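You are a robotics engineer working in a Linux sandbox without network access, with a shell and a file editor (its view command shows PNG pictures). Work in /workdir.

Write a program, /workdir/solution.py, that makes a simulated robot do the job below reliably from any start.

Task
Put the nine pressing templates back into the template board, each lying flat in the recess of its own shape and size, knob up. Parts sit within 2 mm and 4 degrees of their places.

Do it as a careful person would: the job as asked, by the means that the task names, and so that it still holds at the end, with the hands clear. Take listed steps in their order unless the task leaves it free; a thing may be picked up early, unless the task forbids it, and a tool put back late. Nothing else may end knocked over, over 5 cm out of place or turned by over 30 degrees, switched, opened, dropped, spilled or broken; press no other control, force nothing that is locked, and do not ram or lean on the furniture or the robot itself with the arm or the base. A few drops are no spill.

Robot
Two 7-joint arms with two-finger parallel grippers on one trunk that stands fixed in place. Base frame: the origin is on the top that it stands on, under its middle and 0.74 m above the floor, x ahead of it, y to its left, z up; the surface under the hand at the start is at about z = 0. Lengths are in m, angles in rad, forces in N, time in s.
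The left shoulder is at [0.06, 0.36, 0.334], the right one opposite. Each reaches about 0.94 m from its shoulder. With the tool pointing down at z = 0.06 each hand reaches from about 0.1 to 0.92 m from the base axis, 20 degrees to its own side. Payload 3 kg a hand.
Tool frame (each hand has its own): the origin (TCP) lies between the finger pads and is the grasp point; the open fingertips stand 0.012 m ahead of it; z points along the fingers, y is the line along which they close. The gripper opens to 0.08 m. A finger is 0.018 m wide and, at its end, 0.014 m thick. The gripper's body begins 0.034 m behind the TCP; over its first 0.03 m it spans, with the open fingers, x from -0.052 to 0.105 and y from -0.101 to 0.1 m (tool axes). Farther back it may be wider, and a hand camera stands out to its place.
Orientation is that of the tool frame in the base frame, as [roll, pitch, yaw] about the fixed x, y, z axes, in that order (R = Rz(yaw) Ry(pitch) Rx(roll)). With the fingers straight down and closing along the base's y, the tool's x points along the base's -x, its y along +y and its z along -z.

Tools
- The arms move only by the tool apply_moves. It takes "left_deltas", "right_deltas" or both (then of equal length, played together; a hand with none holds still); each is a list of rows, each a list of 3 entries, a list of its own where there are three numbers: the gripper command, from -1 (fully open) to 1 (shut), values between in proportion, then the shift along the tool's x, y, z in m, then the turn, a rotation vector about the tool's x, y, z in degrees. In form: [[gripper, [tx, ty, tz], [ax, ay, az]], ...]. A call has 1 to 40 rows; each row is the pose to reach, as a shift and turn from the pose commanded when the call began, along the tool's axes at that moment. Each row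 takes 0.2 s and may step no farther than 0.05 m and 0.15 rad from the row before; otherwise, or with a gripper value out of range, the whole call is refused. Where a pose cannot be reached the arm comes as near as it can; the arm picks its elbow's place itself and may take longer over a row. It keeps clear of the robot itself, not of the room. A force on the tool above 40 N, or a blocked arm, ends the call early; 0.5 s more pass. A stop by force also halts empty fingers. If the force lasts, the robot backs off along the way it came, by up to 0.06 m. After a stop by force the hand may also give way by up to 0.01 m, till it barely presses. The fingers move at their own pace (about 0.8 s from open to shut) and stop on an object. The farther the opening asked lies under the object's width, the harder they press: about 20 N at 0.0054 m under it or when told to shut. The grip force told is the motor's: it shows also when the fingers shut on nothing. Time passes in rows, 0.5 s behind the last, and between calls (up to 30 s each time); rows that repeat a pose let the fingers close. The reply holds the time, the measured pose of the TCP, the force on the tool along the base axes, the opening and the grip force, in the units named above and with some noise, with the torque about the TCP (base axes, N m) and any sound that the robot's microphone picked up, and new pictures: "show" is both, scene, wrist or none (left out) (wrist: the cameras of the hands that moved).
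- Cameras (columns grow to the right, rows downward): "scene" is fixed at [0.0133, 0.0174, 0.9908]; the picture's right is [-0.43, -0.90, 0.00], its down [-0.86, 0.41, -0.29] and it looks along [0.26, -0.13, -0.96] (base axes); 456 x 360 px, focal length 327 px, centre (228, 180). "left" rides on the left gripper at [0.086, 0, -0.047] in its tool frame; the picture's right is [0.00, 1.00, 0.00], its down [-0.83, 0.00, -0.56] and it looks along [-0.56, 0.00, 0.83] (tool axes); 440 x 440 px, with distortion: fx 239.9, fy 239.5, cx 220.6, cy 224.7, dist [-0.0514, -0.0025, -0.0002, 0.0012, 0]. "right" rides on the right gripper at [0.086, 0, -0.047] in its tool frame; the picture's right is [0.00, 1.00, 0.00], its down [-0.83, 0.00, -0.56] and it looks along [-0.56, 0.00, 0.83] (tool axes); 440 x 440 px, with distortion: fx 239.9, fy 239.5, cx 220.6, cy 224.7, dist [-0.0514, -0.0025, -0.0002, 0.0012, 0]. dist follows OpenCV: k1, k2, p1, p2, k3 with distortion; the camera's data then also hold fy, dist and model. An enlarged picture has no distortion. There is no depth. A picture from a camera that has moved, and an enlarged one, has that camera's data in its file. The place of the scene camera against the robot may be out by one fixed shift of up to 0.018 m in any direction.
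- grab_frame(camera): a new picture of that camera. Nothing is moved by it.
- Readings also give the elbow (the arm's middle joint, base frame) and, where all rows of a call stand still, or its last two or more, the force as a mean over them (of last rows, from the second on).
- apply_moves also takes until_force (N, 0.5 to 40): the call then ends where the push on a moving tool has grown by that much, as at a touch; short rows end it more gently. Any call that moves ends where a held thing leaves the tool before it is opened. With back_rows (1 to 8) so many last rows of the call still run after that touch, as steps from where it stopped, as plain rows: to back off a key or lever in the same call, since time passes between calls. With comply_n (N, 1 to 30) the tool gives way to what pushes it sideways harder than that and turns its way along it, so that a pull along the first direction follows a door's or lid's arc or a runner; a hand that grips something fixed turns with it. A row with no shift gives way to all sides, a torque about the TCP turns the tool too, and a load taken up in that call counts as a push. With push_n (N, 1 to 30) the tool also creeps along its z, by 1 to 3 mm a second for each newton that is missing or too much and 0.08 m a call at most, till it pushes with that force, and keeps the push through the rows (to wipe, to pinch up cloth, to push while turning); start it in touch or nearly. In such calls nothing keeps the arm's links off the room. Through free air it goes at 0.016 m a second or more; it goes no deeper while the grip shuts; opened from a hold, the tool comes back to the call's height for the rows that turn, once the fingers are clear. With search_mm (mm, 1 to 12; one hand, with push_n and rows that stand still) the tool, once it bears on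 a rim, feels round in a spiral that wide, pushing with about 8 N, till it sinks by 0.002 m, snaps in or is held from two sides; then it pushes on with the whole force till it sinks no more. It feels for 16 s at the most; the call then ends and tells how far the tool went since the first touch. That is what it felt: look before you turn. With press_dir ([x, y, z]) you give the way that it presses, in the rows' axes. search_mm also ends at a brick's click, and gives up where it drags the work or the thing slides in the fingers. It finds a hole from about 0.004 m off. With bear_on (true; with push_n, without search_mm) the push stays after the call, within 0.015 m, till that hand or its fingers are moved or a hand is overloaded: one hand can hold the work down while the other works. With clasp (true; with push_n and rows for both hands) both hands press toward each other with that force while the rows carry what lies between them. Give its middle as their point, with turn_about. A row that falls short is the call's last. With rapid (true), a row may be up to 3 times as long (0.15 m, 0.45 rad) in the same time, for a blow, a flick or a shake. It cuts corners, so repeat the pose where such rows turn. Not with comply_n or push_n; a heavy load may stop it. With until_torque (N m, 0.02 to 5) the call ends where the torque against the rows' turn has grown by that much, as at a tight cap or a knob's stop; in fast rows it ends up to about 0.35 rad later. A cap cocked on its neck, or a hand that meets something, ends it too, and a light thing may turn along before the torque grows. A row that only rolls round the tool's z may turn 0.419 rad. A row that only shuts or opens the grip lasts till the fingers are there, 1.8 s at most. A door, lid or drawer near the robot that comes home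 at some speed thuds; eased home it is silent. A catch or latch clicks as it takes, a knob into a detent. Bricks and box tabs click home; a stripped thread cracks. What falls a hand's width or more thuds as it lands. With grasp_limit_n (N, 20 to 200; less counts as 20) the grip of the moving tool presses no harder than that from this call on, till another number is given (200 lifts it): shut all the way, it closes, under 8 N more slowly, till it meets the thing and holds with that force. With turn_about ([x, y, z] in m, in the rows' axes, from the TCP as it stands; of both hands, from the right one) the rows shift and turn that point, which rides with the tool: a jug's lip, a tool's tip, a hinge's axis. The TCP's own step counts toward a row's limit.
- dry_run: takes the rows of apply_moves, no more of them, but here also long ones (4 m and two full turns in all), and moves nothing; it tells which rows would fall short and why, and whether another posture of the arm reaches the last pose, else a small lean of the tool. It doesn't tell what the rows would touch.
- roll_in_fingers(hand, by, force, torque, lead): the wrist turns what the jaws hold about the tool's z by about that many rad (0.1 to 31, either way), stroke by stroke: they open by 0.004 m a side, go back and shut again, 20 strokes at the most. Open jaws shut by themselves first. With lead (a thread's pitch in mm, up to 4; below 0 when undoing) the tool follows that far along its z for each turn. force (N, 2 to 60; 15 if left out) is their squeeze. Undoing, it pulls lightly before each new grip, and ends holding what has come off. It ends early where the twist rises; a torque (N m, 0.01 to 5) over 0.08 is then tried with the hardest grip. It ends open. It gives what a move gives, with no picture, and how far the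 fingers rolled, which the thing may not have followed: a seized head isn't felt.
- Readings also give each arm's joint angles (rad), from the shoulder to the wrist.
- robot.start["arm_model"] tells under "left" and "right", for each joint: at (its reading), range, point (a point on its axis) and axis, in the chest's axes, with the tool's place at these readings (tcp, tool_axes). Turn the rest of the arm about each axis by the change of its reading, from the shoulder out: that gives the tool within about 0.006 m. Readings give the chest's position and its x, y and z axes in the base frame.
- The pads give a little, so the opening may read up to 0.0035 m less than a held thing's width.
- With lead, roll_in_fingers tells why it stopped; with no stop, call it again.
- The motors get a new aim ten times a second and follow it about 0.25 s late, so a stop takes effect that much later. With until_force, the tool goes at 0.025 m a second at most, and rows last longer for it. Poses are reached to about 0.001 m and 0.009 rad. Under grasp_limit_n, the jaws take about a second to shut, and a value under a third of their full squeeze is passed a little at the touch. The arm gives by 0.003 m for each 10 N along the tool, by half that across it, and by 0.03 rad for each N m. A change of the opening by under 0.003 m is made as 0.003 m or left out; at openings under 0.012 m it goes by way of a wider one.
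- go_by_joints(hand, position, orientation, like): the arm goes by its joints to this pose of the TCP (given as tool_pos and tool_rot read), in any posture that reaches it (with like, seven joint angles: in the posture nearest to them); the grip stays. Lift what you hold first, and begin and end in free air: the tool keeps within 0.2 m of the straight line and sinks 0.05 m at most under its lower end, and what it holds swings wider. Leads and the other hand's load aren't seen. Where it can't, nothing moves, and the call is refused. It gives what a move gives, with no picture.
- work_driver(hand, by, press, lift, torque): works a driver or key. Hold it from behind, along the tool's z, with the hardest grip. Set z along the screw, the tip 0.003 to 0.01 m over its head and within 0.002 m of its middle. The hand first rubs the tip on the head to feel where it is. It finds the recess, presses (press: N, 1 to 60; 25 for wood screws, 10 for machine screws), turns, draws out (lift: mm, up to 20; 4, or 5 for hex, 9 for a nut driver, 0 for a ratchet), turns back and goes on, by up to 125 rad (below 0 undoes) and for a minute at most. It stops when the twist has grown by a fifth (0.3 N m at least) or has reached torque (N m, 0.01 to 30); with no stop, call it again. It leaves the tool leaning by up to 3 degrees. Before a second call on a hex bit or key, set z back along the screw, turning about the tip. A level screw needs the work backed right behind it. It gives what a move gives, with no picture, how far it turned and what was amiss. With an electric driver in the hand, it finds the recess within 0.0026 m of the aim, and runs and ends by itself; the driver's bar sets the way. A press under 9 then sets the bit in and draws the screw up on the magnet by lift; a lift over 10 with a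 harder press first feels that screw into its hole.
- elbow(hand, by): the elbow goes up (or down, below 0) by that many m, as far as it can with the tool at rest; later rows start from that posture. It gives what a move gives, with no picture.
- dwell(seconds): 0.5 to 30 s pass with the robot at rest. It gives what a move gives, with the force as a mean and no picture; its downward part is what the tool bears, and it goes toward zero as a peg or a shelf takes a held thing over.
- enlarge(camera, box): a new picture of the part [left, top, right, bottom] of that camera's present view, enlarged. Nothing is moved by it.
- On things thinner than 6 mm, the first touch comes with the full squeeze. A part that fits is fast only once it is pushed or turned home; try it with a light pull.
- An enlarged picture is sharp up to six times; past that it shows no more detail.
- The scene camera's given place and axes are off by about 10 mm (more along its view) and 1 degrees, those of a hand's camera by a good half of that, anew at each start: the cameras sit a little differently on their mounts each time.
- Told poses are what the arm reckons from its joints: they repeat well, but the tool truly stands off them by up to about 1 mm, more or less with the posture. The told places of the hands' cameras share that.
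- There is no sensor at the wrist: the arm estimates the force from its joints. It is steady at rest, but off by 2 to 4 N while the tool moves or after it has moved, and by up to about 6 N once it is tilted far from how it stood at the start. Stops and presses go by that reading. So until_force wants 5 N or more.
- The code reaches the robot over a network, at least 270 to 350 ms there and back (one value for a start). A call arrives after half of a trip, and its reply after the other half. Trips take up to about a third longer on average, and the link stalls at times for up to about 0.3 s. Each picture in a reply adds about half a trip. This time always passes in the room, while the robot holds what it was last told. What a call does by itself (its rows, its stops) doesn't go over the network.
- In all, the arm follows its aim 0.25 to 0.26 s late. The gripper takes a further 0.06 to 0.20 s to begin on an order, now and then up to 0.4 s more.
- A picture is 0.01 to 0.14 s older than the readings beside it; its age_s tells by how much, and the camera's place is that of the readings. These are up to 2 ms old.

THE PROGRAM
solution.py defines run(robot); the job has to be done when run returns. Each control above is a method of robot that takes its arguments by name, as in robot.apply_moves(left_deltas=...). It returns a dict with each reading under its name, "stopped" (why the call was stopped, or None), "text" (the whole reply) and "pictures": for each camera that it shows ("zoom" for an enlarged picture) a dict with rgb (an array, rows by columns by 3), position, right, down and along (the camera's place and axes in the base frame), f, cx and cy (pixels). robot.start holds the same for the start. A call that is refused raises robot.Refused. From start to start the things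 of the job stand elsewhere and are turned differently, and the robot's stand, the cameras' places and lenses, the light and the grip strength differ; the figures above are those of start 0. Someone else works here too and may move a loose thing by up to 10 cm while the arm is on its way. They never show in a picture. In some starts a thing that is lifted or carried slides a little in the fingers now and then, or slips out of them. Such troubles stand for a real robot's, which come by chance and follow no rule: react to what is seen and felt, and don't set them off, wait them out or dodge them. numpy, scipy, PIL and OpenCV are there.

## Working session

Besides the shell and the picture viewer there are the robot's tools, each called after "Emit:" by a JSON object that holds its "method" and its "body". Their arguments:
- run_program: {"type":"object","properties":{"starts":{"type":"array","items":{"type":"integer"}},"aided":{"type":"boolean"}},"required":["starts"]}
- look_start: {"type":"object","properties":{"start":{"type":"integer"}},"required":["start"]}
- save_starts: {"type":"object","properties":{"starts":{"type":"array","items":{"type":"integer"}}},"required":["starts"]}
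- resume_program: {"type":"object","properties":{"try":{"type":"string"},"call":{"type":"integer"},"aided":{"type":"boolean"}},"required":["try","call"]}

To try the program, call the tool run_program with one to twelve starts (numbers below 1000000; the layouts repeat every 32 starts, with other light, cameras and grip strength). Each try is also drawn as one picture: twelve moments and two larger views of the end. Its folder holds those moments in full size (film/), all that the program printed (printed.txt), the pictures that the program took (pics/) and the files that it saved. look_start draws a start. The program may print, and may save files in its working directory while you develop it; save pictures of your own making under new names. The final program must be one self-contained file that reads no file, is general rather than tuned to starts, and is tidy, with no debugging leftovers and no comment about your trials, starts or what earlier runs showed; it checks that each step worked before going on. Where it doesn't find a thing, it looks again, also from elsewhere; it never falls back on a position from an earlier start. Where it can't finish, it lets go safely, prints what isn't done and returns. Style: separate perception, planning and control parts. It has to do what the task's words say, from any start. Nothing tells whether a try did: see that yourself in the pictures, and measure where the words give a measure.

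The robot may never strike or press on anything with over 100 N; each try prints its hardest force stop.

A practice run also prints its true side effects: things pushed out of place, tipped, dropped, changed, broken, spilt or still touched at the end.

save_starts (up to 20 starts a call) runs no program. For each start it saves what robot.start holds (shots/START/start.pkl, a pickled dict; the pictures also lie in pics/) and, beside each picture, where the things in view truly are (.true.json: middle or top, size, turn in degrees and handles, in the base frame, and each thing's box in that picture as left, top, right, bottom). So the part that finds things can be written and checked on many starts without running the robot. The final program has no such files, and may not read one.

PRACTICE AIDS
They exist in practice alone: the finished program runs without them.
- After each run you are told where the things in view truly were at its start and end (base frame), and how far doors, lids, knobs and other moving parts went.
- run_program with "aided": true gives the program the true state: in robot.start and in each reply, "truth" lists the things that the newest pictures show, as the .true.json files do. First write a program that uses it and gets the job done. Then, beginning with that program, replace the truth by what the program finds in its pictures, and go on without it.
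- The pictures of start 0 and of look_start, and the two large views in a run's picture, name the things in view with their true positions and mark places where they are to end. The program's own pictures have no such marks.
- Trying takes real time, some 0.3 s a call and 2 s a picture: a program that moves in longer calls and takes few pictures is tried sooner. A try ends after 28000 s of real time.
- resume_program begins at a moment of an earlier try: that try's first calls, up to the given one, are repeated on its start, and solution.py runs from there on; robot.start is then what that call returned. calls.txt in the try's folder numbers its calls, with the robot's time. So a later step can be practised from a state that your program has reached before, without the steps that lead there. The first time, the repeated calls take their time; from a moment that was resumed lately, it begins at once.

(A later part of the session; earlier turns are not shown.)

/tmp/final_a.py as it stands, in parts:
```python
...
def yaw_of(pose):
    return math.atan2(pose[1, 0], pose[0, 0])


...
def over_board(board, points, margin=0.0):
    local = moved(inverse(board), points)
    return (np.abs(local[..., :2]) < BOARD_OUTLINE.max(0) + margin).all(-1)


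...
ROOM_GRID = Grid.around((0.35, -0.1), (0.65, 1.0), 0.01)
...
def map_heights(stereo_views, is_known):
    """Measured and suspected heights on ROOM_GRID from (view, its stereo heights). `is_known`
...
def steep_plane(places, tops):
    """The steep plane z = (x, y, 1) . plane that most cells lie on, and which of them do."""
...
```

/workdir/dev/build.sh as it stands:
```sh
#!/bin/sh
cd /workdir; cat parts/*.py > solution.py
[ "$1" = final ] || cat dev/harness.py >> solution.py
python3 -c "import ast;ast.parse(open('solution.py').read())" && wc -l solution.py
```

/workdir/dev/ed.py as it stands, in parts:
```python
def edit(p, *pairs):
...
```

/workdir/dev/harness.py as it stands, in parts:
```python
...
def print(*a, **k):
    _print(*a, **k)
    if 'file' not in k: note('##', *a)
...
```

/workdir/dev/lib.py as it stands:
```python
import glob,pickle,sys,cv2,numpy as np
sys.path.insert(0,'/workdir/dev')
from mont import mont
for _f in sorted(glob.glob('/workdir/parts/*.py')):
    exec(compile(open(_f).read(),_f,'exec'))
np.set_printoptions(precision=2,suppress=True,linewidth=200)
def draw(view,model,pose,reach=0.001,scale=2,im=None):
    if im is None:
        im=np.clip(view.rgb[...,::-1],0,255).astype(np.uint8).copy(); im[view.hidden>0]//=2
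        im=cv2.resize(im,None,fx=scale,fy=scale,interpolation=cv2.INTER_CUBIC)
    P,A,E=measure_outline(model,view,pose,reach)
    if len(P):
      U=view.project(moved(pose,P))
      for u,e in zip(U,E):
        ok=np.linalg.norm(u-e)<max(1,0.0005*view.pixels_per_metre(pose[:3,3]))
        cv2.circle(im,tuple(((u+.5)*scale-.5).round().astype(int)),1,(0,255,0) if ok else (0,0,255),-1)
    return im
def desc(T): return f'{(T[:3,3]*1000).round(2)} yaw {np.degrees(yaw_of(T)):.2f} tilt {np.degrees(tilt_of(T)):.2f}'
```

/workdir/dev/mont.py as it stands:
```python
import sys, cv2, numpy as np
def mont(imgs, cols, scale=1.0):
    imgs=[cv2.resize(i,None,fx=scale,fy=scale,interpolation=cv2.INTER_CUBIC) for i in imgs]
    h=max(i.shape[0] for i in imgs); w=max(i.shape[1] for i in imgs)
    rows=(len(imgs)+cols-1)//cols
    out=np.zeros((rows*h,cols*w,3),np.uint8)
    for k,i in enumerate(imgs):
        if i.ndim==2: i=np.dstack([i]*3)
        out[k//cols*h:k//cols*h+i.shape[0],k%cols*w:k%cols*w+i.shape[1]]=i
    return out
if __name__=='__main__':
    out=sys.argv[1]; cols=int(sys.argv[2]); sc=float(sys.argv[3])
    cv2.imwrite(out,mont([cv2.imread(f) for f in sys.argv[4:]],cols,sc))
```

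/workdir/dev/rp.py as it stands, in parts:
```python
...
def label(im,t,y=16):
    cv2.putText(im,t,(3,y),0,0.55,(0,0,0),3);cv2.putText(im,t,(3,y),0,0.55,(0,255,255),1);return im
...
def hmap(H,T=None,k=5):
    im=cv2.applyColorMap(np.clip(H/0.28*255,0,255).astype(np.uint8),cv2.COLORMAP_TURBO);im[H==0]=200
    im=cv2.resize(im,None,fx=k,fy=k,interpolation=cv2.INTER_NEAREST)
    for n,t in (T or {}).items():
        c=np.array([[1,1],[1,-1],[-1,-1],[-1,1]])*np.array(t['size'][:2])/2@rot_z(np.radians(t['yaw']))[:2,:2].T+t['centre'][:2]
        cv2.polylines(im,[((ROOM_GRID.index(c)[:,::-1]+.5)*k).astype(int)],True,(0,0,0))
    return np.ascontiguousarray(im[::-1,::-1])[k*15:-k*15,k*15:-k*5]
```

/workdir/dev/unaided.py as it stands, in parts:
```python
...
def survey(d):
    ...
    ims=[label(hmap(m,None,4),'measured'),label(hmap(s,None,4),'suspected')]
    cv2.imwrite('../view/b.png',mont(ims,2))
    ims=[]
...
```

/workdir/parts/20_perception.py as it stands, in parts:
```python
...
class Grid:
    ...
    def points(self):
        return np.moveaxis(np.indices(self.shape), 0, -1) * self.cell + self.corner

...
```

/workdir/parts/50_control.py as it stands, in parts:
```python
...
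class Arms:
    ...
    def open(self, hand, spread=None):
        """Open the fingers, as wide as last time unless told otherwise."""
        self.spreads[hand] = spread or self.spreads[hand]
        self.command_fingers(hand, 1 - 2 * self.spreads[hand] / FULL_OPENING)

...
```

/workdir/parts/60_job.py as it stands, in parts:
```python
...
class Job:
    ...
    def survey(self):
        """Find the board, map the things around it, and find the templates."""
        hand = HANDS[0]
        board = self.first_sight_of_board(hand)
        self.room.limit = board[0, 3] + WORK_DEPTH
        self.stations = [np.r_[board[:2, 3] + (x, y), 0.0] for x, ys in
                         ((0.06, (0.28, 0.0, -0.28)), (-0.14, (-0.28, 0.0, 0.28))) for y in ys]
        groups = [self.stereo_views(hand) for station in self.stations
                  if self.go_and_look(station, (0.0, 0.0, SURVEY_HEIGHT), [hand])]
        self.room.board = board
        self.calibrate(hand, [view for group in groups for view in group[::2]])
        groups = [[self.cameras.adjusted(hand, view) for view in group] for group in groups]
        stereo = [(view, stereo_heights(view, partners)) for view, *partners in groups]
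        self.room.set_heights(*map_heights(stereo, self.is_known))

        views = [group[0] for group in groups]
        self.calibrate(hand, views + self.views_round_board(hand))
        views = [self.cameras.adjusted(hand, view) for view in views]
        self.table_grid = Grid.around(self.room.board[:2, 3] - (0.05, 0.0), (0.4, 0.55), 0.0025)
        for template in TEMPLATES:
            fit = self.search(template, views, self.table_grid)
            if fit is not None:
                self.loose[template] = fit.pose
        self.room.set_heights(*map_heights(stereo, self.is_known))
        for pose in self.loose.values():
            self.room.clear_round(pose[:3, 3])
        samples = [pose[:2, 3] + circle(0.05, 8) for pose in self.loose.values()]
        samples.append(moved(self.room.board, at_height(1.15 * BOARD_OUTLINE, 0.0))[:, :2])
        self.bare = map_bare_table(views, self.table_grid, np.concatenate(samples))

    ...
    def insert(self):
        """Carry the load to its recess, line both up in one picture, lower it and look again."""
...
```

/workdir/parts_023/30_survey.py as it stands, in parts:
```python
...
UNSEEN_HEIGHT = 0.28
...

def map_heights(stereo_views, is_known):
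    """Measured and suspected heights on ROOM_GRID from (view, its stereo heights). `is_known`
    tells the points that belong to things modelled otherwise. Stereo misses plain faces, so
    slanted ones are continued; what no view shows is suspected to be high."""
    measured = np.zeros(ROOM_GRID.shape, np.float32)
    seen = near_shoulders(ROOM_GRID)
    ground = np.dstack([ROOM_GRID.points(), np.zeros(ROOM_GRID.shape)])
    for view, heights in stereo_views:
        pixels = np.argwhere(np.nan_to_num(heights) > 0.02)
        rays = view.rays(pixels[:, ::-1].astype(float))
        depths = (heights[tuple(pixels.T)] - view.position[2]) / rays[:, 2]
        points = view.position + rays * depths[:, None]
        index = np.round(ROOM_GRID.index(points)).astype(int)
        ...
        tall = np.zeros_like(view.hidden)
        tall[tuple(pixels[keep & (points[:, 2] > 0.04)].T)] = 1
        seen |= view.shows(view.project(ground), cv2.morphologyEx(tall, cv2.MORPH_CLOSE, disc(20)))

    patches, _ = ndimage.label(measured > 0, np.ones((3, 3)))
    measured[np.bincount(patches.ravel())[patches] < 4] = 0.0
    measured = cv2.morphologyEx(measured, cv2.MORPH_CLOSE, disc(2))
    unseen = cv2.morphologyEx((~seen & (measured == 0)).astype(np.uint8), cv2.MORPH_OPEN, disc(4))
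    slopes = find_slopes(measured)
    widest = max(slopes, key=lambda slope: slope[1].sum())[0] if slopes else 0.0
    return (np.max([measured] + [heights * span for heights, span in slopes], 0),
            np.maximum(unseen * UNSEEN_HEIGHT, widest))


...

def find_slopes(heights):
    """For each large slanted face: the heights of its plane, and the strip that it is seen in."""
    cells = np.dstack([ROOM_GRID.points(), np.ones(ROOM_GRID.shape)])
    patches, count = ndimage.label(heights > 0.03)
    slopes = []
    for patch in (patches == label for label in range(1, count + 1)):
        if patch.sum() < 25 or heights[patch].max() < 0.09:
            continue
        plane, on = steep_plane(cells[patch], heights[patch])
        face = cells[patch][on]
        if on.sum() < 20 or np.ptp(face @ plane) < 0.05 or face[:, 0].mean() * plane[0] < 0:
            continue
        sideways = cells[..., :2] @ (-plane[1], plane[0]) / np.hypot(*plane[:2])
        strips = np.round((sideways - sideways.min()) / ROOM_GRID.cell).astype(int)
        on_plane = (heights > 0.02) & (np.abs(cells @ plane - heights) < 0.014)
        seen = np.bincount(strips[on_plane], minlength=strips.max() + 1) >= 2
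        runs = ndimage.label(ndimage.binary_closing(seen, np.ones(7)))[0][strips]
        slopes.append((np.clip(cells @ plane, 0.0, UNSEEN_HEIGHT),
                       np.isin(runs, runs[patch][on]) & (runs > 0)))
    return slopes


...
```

View /workdir/view/b.png

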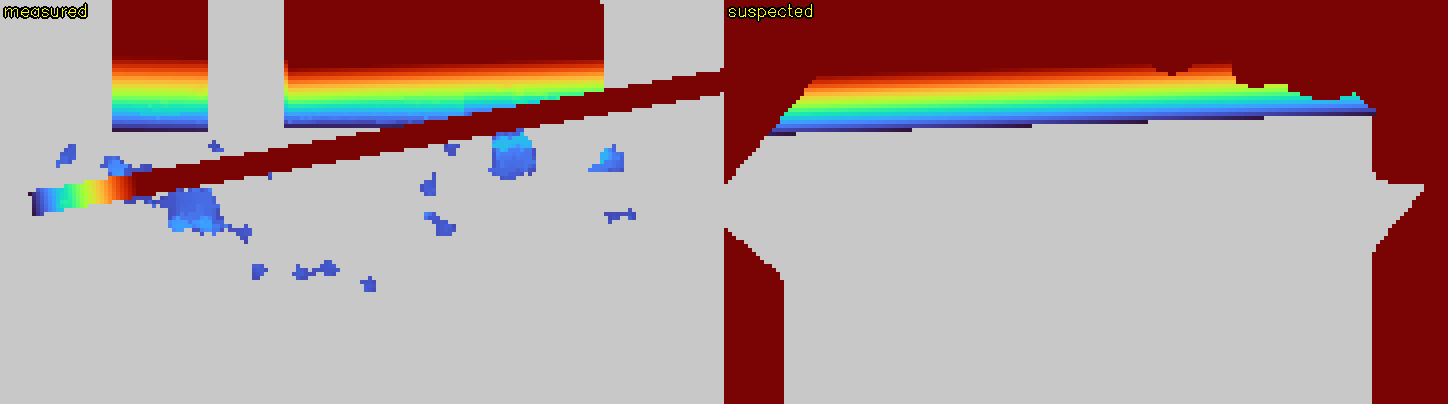

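View /workdir/view/c.png

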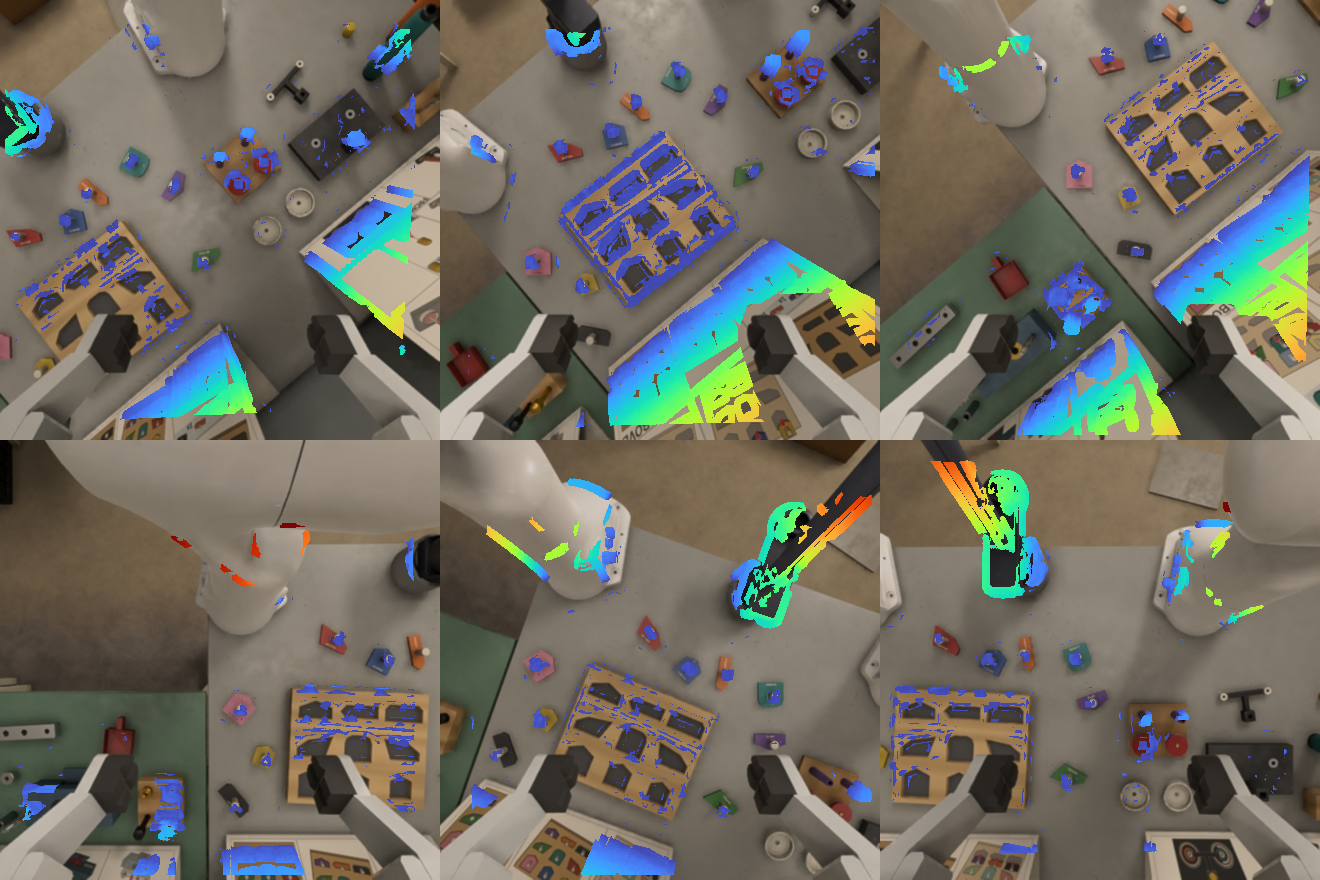

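```bash
cd /workdir/dev; cat > e53.py <<'E'
from unaided import *
import unaided
out={}
f='/tmp/raw_maps.pkl'
if os.path.exists(f): out=pickle.load(open(f,'rb'))
import lib
dirs=sorted(glob.glob('../runs/02[1-9]_start*')+glob.glob('../runs/03*_start*'))
k,n=int(sys.argv[1]),int(sys.argv[2])
for d in dirs[k::n]:
    name=os.path.basename(d);g=f'/tmp/raw_{name}.pkl'
    if os.path.exists(g): continue
    try: job,stereo,vs=survey(d)
    except Exception as e: print(name,'fail',repr(e));continue
    raw=[];old=lib.find_slopes
    lib.find_slopes=lambda h,*a:(raw.append(h.copy()),[])[1]
    lib.map_heights(stereo,job.is_known);lib.find_slopes=old
    pickle.dump((raw[0],job.room.board),open(g,'wb'))
E
ls -d ../runs/02[1-9]_start* | wc -l; (timeout 560 python3 e53.py 0 2 & timeout 560 python3 e53.py 1 2; wait); ls /tmp/raw_0* | wc -l; df -h /tmp | tail -1
```

```text
36
36
/dev/vda        252G  5.1G   77G   7% /
```

```bash
cd /workdir/dev; cat > e54.py <<'E'
from rp import *
for f in sorted(glob.glob('/tmp/raw_0*.pkl')):
    heights,board=pickle.load(open(f,'rb'))
    cells = np.dstack([ROOM_GRID.points(), np.ones(ROOM_GRID.shape)])
    patches, count = ndimage.label(heights > 0.03);t=[]
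    for patch in (patches == label for label in range(1, count + 1)):
        if patch.sum() < 25 or heights[patch].max() < 0.09: continue
        plane, on = steep_plane(cells[patch], heights[patch]);face = cells[patch][on]
        if on.sum() < 20 or np.ptp(face @ plane) < 0.05: continue
        side=face[:,:2] @ (-plane[1], plane[0]) / np.hypot(*plane[:2])
        t.append(f'[n{on.sum()} w{np.ptp(side)*100:.0f} dir{np.degrees(np.arctan2(plane[1],plane[0])):.0f} s{np.hypot(*plane[:2]):.1f} b{(np.r_[board[:2,3],1]@plane)*100:.0f} y{face[:,1].mean()*100:.0f}]')
    print(f[9:-4].replace('start',''),' '.join(t))
E
python3 e54.py
```

```text
021_17 [n495 w44 dir-0 s1.6 b-23 y-13] [n156 w23 dir-1 s1.6 b-21 y33] [n105 w27 dir-0 s2.0 b-35 y-62]
021_25 [n371 w43 dir0 s1.6 b-22 y-12] [n167 w25 dir0 s1.7 b-23 y36] [n77 w16 dir1 s2.0 b-31 y-55]
021_5 [n432 w44 dir0 s1.6 b-22 y-13] [n156 w23 dir-0 s1.6 b-20 y34] [n141 w24 dir0 s2.1 b-34 y-58]
022_18 [n440 w45 dir0 s1.6 b-22 y-11] [n141 w24 dir-0 s1.6 b-21 y34] [n145 w25 dir1 s2.0 b-31 y-59]
022_23 [n125 w35 dir-8 s0.8 b-6 y-70] [n452 w44 dir-1 s1.6 b-22 y-24] [n114 w23 dir-0 s1.6 b-21 y24] [n196 w38 dir1 s2.1 b-34 y-74]
022_26 [n107 w24 dir1 s2.0 b-30 y-69] [n466 w43 dir0 s1.6 b-21 y-21] [n157 w24 dir1 s1.6 b-22 y23]
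022_29 [n506 w44 dir-0 s1.6 b-21 y-28] [n165 w26 dir-1 s1.6 b-21 y16] [n106 w22 dir1 s2.0 b-32 y-77]
022_8 [n482 w44 dir1 s1.6 b-21 y-31] [n145 w23 dir-1 s1.5 b-18 y15] [n137 w30 dir1 s2.0 b-30 y-80]
022_9 [n516 w44 dir0 s1.7 b-21 y-13] [n248 w41 dir-0 s1.7 b-20 y40] [n76 w18 dir1 s2.0 b-30 y-56]
023_14 [n419 w43 dir0 s1.6 b-21 y-17] [n153 w23 dir0 s1.6 b-21 y28] [n159 w30 dir1 s2.0 b-31 y-66]
023_16 [n361 w43 dir0 s1.6 b-23 y-13] [n144 w23 dir0 s1.6 b-23 y35] [n104 w20 dir1 s2.0 b-33 y-56]
023_18 [n442 w45 dir0 s1.6 b-21 y-11] [n142 w23 dir-0 s1.6 b-20 y33] [n139 w24 dir1 s2.0 b-31 y-58]
023_22 [n497 w44 dir-0 s1.6 b-21 y-12] [n175 w23 dir-1 s1.6 b-18 y34] [n121 w29 dir0 s2.0 b-31 y-62]
023_27 [n244 w35 dir-0 s1.7 b-19 y32] [n453 w44 dir0 s1.6 b-21 y-16] [n86 w13 dir0 s2.1 b-32 y-59]
023_28 [n385 w43 dir0 s1.6 b-21 y-11] [n206 w36 dir-1 s1.6 b-19 y36] [n89 w24 dir2 s1.9 b-27 y-57]
023_3 [n378 w44 dir0 s1.6 b-21 y-16] [n159 w22 dir0 s1.6 b-20 y29] [n122 w29 dir1 s1.9 b-28 y-64]
023_4 [n363 w46 dir-0 s1.5 b-25 y-19] [n140 w23 dir-1 s1.6 b-24 y34] [n128 w24 dir2 s1.9 b-36 y-58]
024_10 [n499 w44 dir2 s1.6 b-20 y-12] [n217 w35 dir-1 s1.6 b-20 y37] [n141 w28 dir1 s2.1 b-32 y-58]
024_11 [n420 w44 dir-1 s1.6 b-21 y-10] [n167 w24 dir0 s1.6 b-21 y34] [n102 w23 dir0 s1.9 b-32 y-58]
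024_15 [n438 w43 dir-0 s1.6 b-20 y-12] [n134 w22 dir-0 s1.6 b-19 y34] [n180 w32 dir1 s2.0 b-29 y-60]
024_19 [n519 w44 dir1 s1.7 b-21 y-12] [n174 w24 dir-1 s1.6 b-20 y34] [n174 w33 dir0 s2.2 b-37 y-61]
024_2 [n457 w44 dir0 s1.7 b-22 y-13] [n189 w25 dir-0 s1.7 b-22 y34] [n108 w24 dir1 s2.1 b-34 y-59]
024_21 [n397 w44 dir-0 s1.6 b-20 y-11] [n157 w23 dir-1 s1.6 b-18 y34] [n93 w22 dir1 s2.0 b-29 y-57]
024_30 [n415 w44 dir0 s1.6 b-21 y-17] [n160 w24 dir-1 s1.6 b-19 y30] [n133 w26 dir2 s2.0 b-28 y-63]
024_31 [n440 w44 dir0 s1.6 b-21 y-12] [n158 w23 dir-1 s1.6 b-18 y34] [n159 w30 dir1 s2.1 b-32 y-59]
024_7 [n470 w43 dir0 s1.6 b-20 y-10] [n195 w35 dir-0 s1.6 b-19 y38] [n131 w25 dir2 s2.0 b-29 y-58]
025_1001 [n174 w27 dir-0 s1.6 b-18 y35] [n449 w43 dir0 s1.6 b-20 y-12] [n121 w23 dir1 s2.0 b-29 y-57]
025_10010 [n382 w44 dir0 s1.6 b-21 y-21] [n148 w23 dir0 s1.6 b-21 y25] [n49 w17 dir3 s1.8 b-23 y-65]
025_2002 [n432 w44 dir-0 s1.6 b-21 y-12] [n128 w22 dir-0 s1.6 b-21 y33] [n173 w34 dir1 s2.1 b-33 y-62]
025_3003 [n159 w23 dir-0 s1.6 b-19 y29] [n458 w44 dir0 s1.7 b-21 y-15] [n152 w30 dir0 s2.1 b-31 y-64]
025_4004 [n23 w6 dir-80 s1.1 b84 y61] [n349 w44 dir0 s1.6 b-28 y-18] [n118 w23 dir-1 s1.5 b-24 y33] [n133 w29 dir2 s1.9 b-35 y-60]
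025_5005 [n450 w43 dir0 s1.6 b-25 y-12] [n167 w26 dir-0 s1.6 b-24 y36] [n101 w21 dir1 s2.0 b-34 y-56]
025_6006 [n524 w44 dir0 s1.7 b-21 y-13] [n181 w25 dir-0 s1.6 b-20 y35] [n103 w27 dir0 s2.0 b-32 y-62]
025_7007 [n183 w26 dir-1 s1.6 b-19 y34] [n529 w43 dir0 s1.6 b-21 y-13] [n98 w22 dir-0 s1.9 b-31 y-58]
025_8008 [n433 w44 dir0 s1.7 b-22 y-32] [n92 w18 dir-0 s1.6 b-20 y12] [n119 w28 dir1 s2.0 b-29 y-79]
025_9009 [n522 w44 dir-0 s1.6 b-22 y-12] [n173 w24 dir-1 s1.6 b-21 y34] [n157 w31 dir0 s2.1 b-35 y-62]
```

```bash
cd /workdir/dev; cat > /tmp/e.py <<'E'
import sys; sys.path.insert(0,'/workdir/dev')
from ed import edit
edit('parts/30_survey.py',
('''def map_heights(stereo_views, is_known):
    """Measured and suspected heights on ROOM_GRID from (view, its stereo heights). `is_known`
    tells the points that belong to things modelled otherwise. Stereo misses plain faces, so
    slanted ones are continued; what no view shows is suspected to be high."""
''','''def map_heights(stereo_views, board, is_known):
    """Measured and suspected heights on ROOM_GRID from (view, its stereo heights). `is_known`
    tells the points that belong to things modelled otherwise. Stereo misses plain faces, so
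    slanted ones are continued; what no view shows is suspected to be high. The board has been
    seen whole, so nothing is over it."""
'''),
('''    slopes = find_slopes(measured)
    widest = max(slopes, key=lambda slope: slope[1].sum())[0] if slopes else 0.0
    return (np.max([measured] + [heights * span for heights, span in slopes], 0),
            np.maximum(unseen * UNSEEN_HEIGHT, widest))
''','''    slopes = find_slopes(measured, board[:2, 3])
    widest = max(slopes, key=lambda slope: slope[1].sum())[0] if slopes else 0.0
    measured = np.max([measured] + [heights * span for heights, span in slopes], 0)
    beside_board = ~over_board(board, ground)
    return measured * beside_board, np.maximum(unseen * UNSEEN_HEIGHT, widest) * beside_board
'''),
('''def find_slopes(heights):
    """For each large slanted face: the heights of its plane, and the strip that it is seen in."""
''','''def find_slopes(heights, work):
    """For each large slanted face that rises away from the place of the work: the heights of its
    plane, and the strip that it is seen in."""
'''),
('''        face = cells[patch][on]
        if on.sum() < 20 or np.ptp(face @ plane) < 0.05 or face[:, 0].mean() * plane[0] < 0:
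            continue
        sideways = cells[..., :2] @ (-plane[1], plane[0]) / np.hypot(*plane[:2])
''','''        if on.sum() < 20 or plane @ np.r_[work, 1.0] > -0.12:
            continue
        sideways = cells[..., :2] @ (-plane[1], plane[0]) / np.hypot(*plane[:2])
        if np.ptp(heights[patch][on]) < 0.06 or np.ptp(sideways[patch][on]) < 0.1:
            continue
'''))
s=open('/workdir/parts/60_job.py').read()
s=s.replace('map_heights(stereo, self.is_known)','map_heights(stereo, self.room.board, self.is_known)');open('/workdir/parts/60_job.py','w').write(s)
E
python3 /tmp/e.py; cat > e55.py <<'E'
from rp import *
ims=[]
fs=sorted(glob.glob('/tmp/raw_0*.pkl'))
for f in fs:
    measured,board=pickle.load(open(f,'rb'))
    slopes=find_slopes(measured,board[:2,3]);print(len(slopes),end=' ')
    widest = max(slopes, key=lambda slope: slope[1].sum())[0] if slopes else 0.0
    m=np.max([measured] + [h * span for h, span in slopes], 0)
    T={'b':dict(size=[.272,.23],yaw=np.degrees(yaw_of(board)),centre=board[:3,3])}
    ims.append(label(hmap(m,T,2)//2+hmap(np.maximum(m,widest),T,2)//2,f[9:-4].replace('start','')))
cv2.imwrite('../view/b.png',mont(ims,5))
E
python3 e55.py
```

```text
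3 3 3 3 3 3 3 3 3 3 3 3 3 3 3 3 3 3 3 3 3 3 3 3 3 3 3 3 3 3 3 3 3 3 3 3 
```

View /workdir/view/b.png

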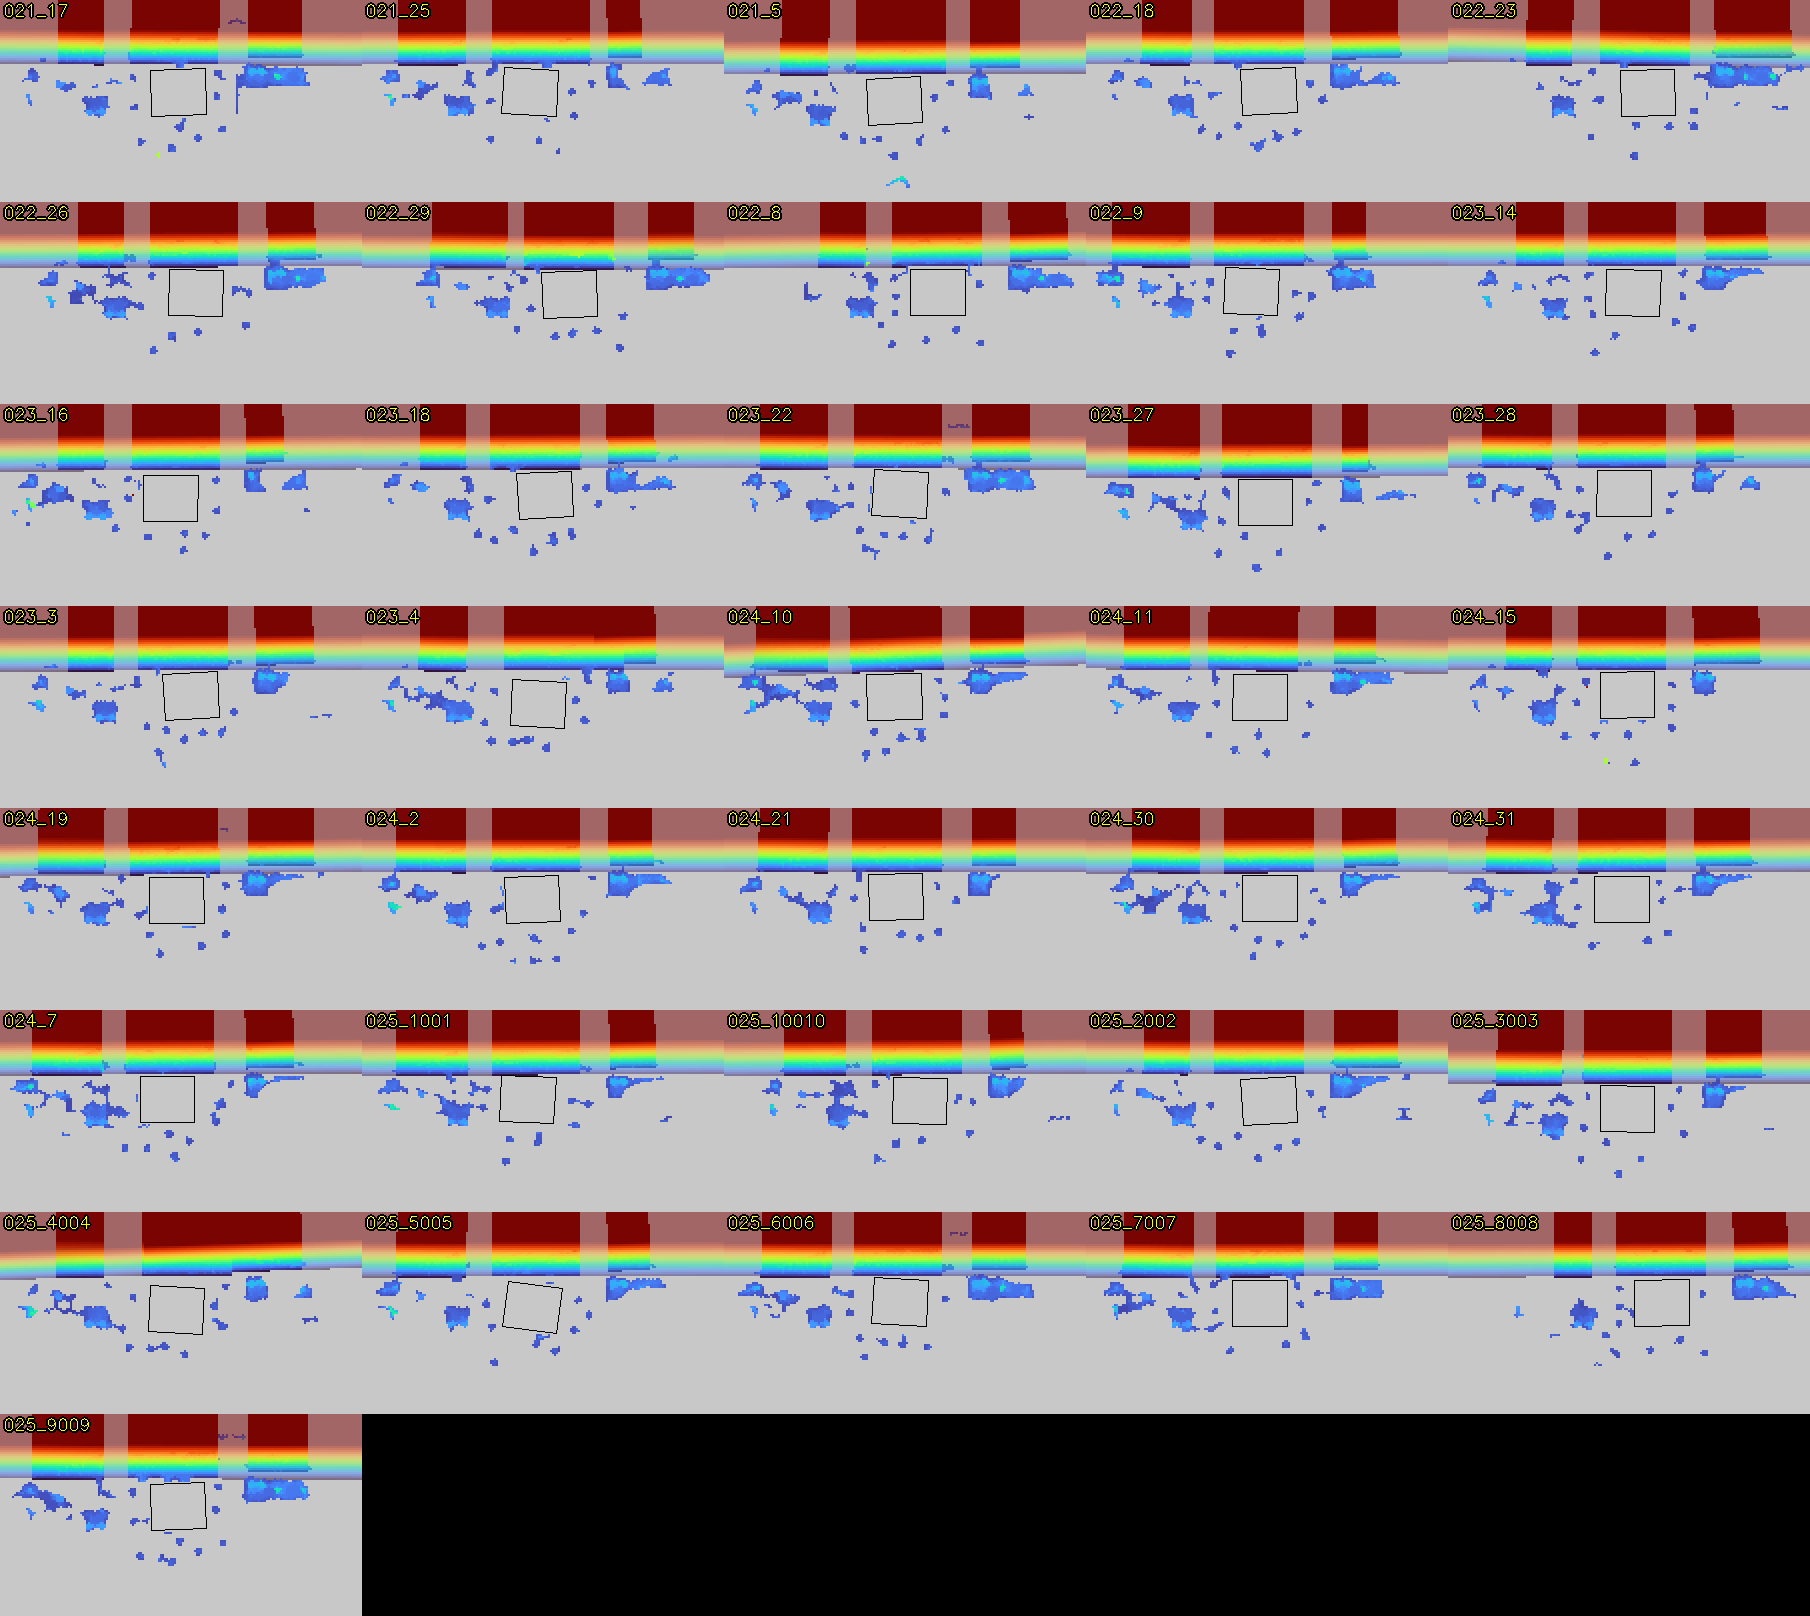

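```bash
cd /workdir; sh dev/build.sh
```

```text
2658 solution.py
```

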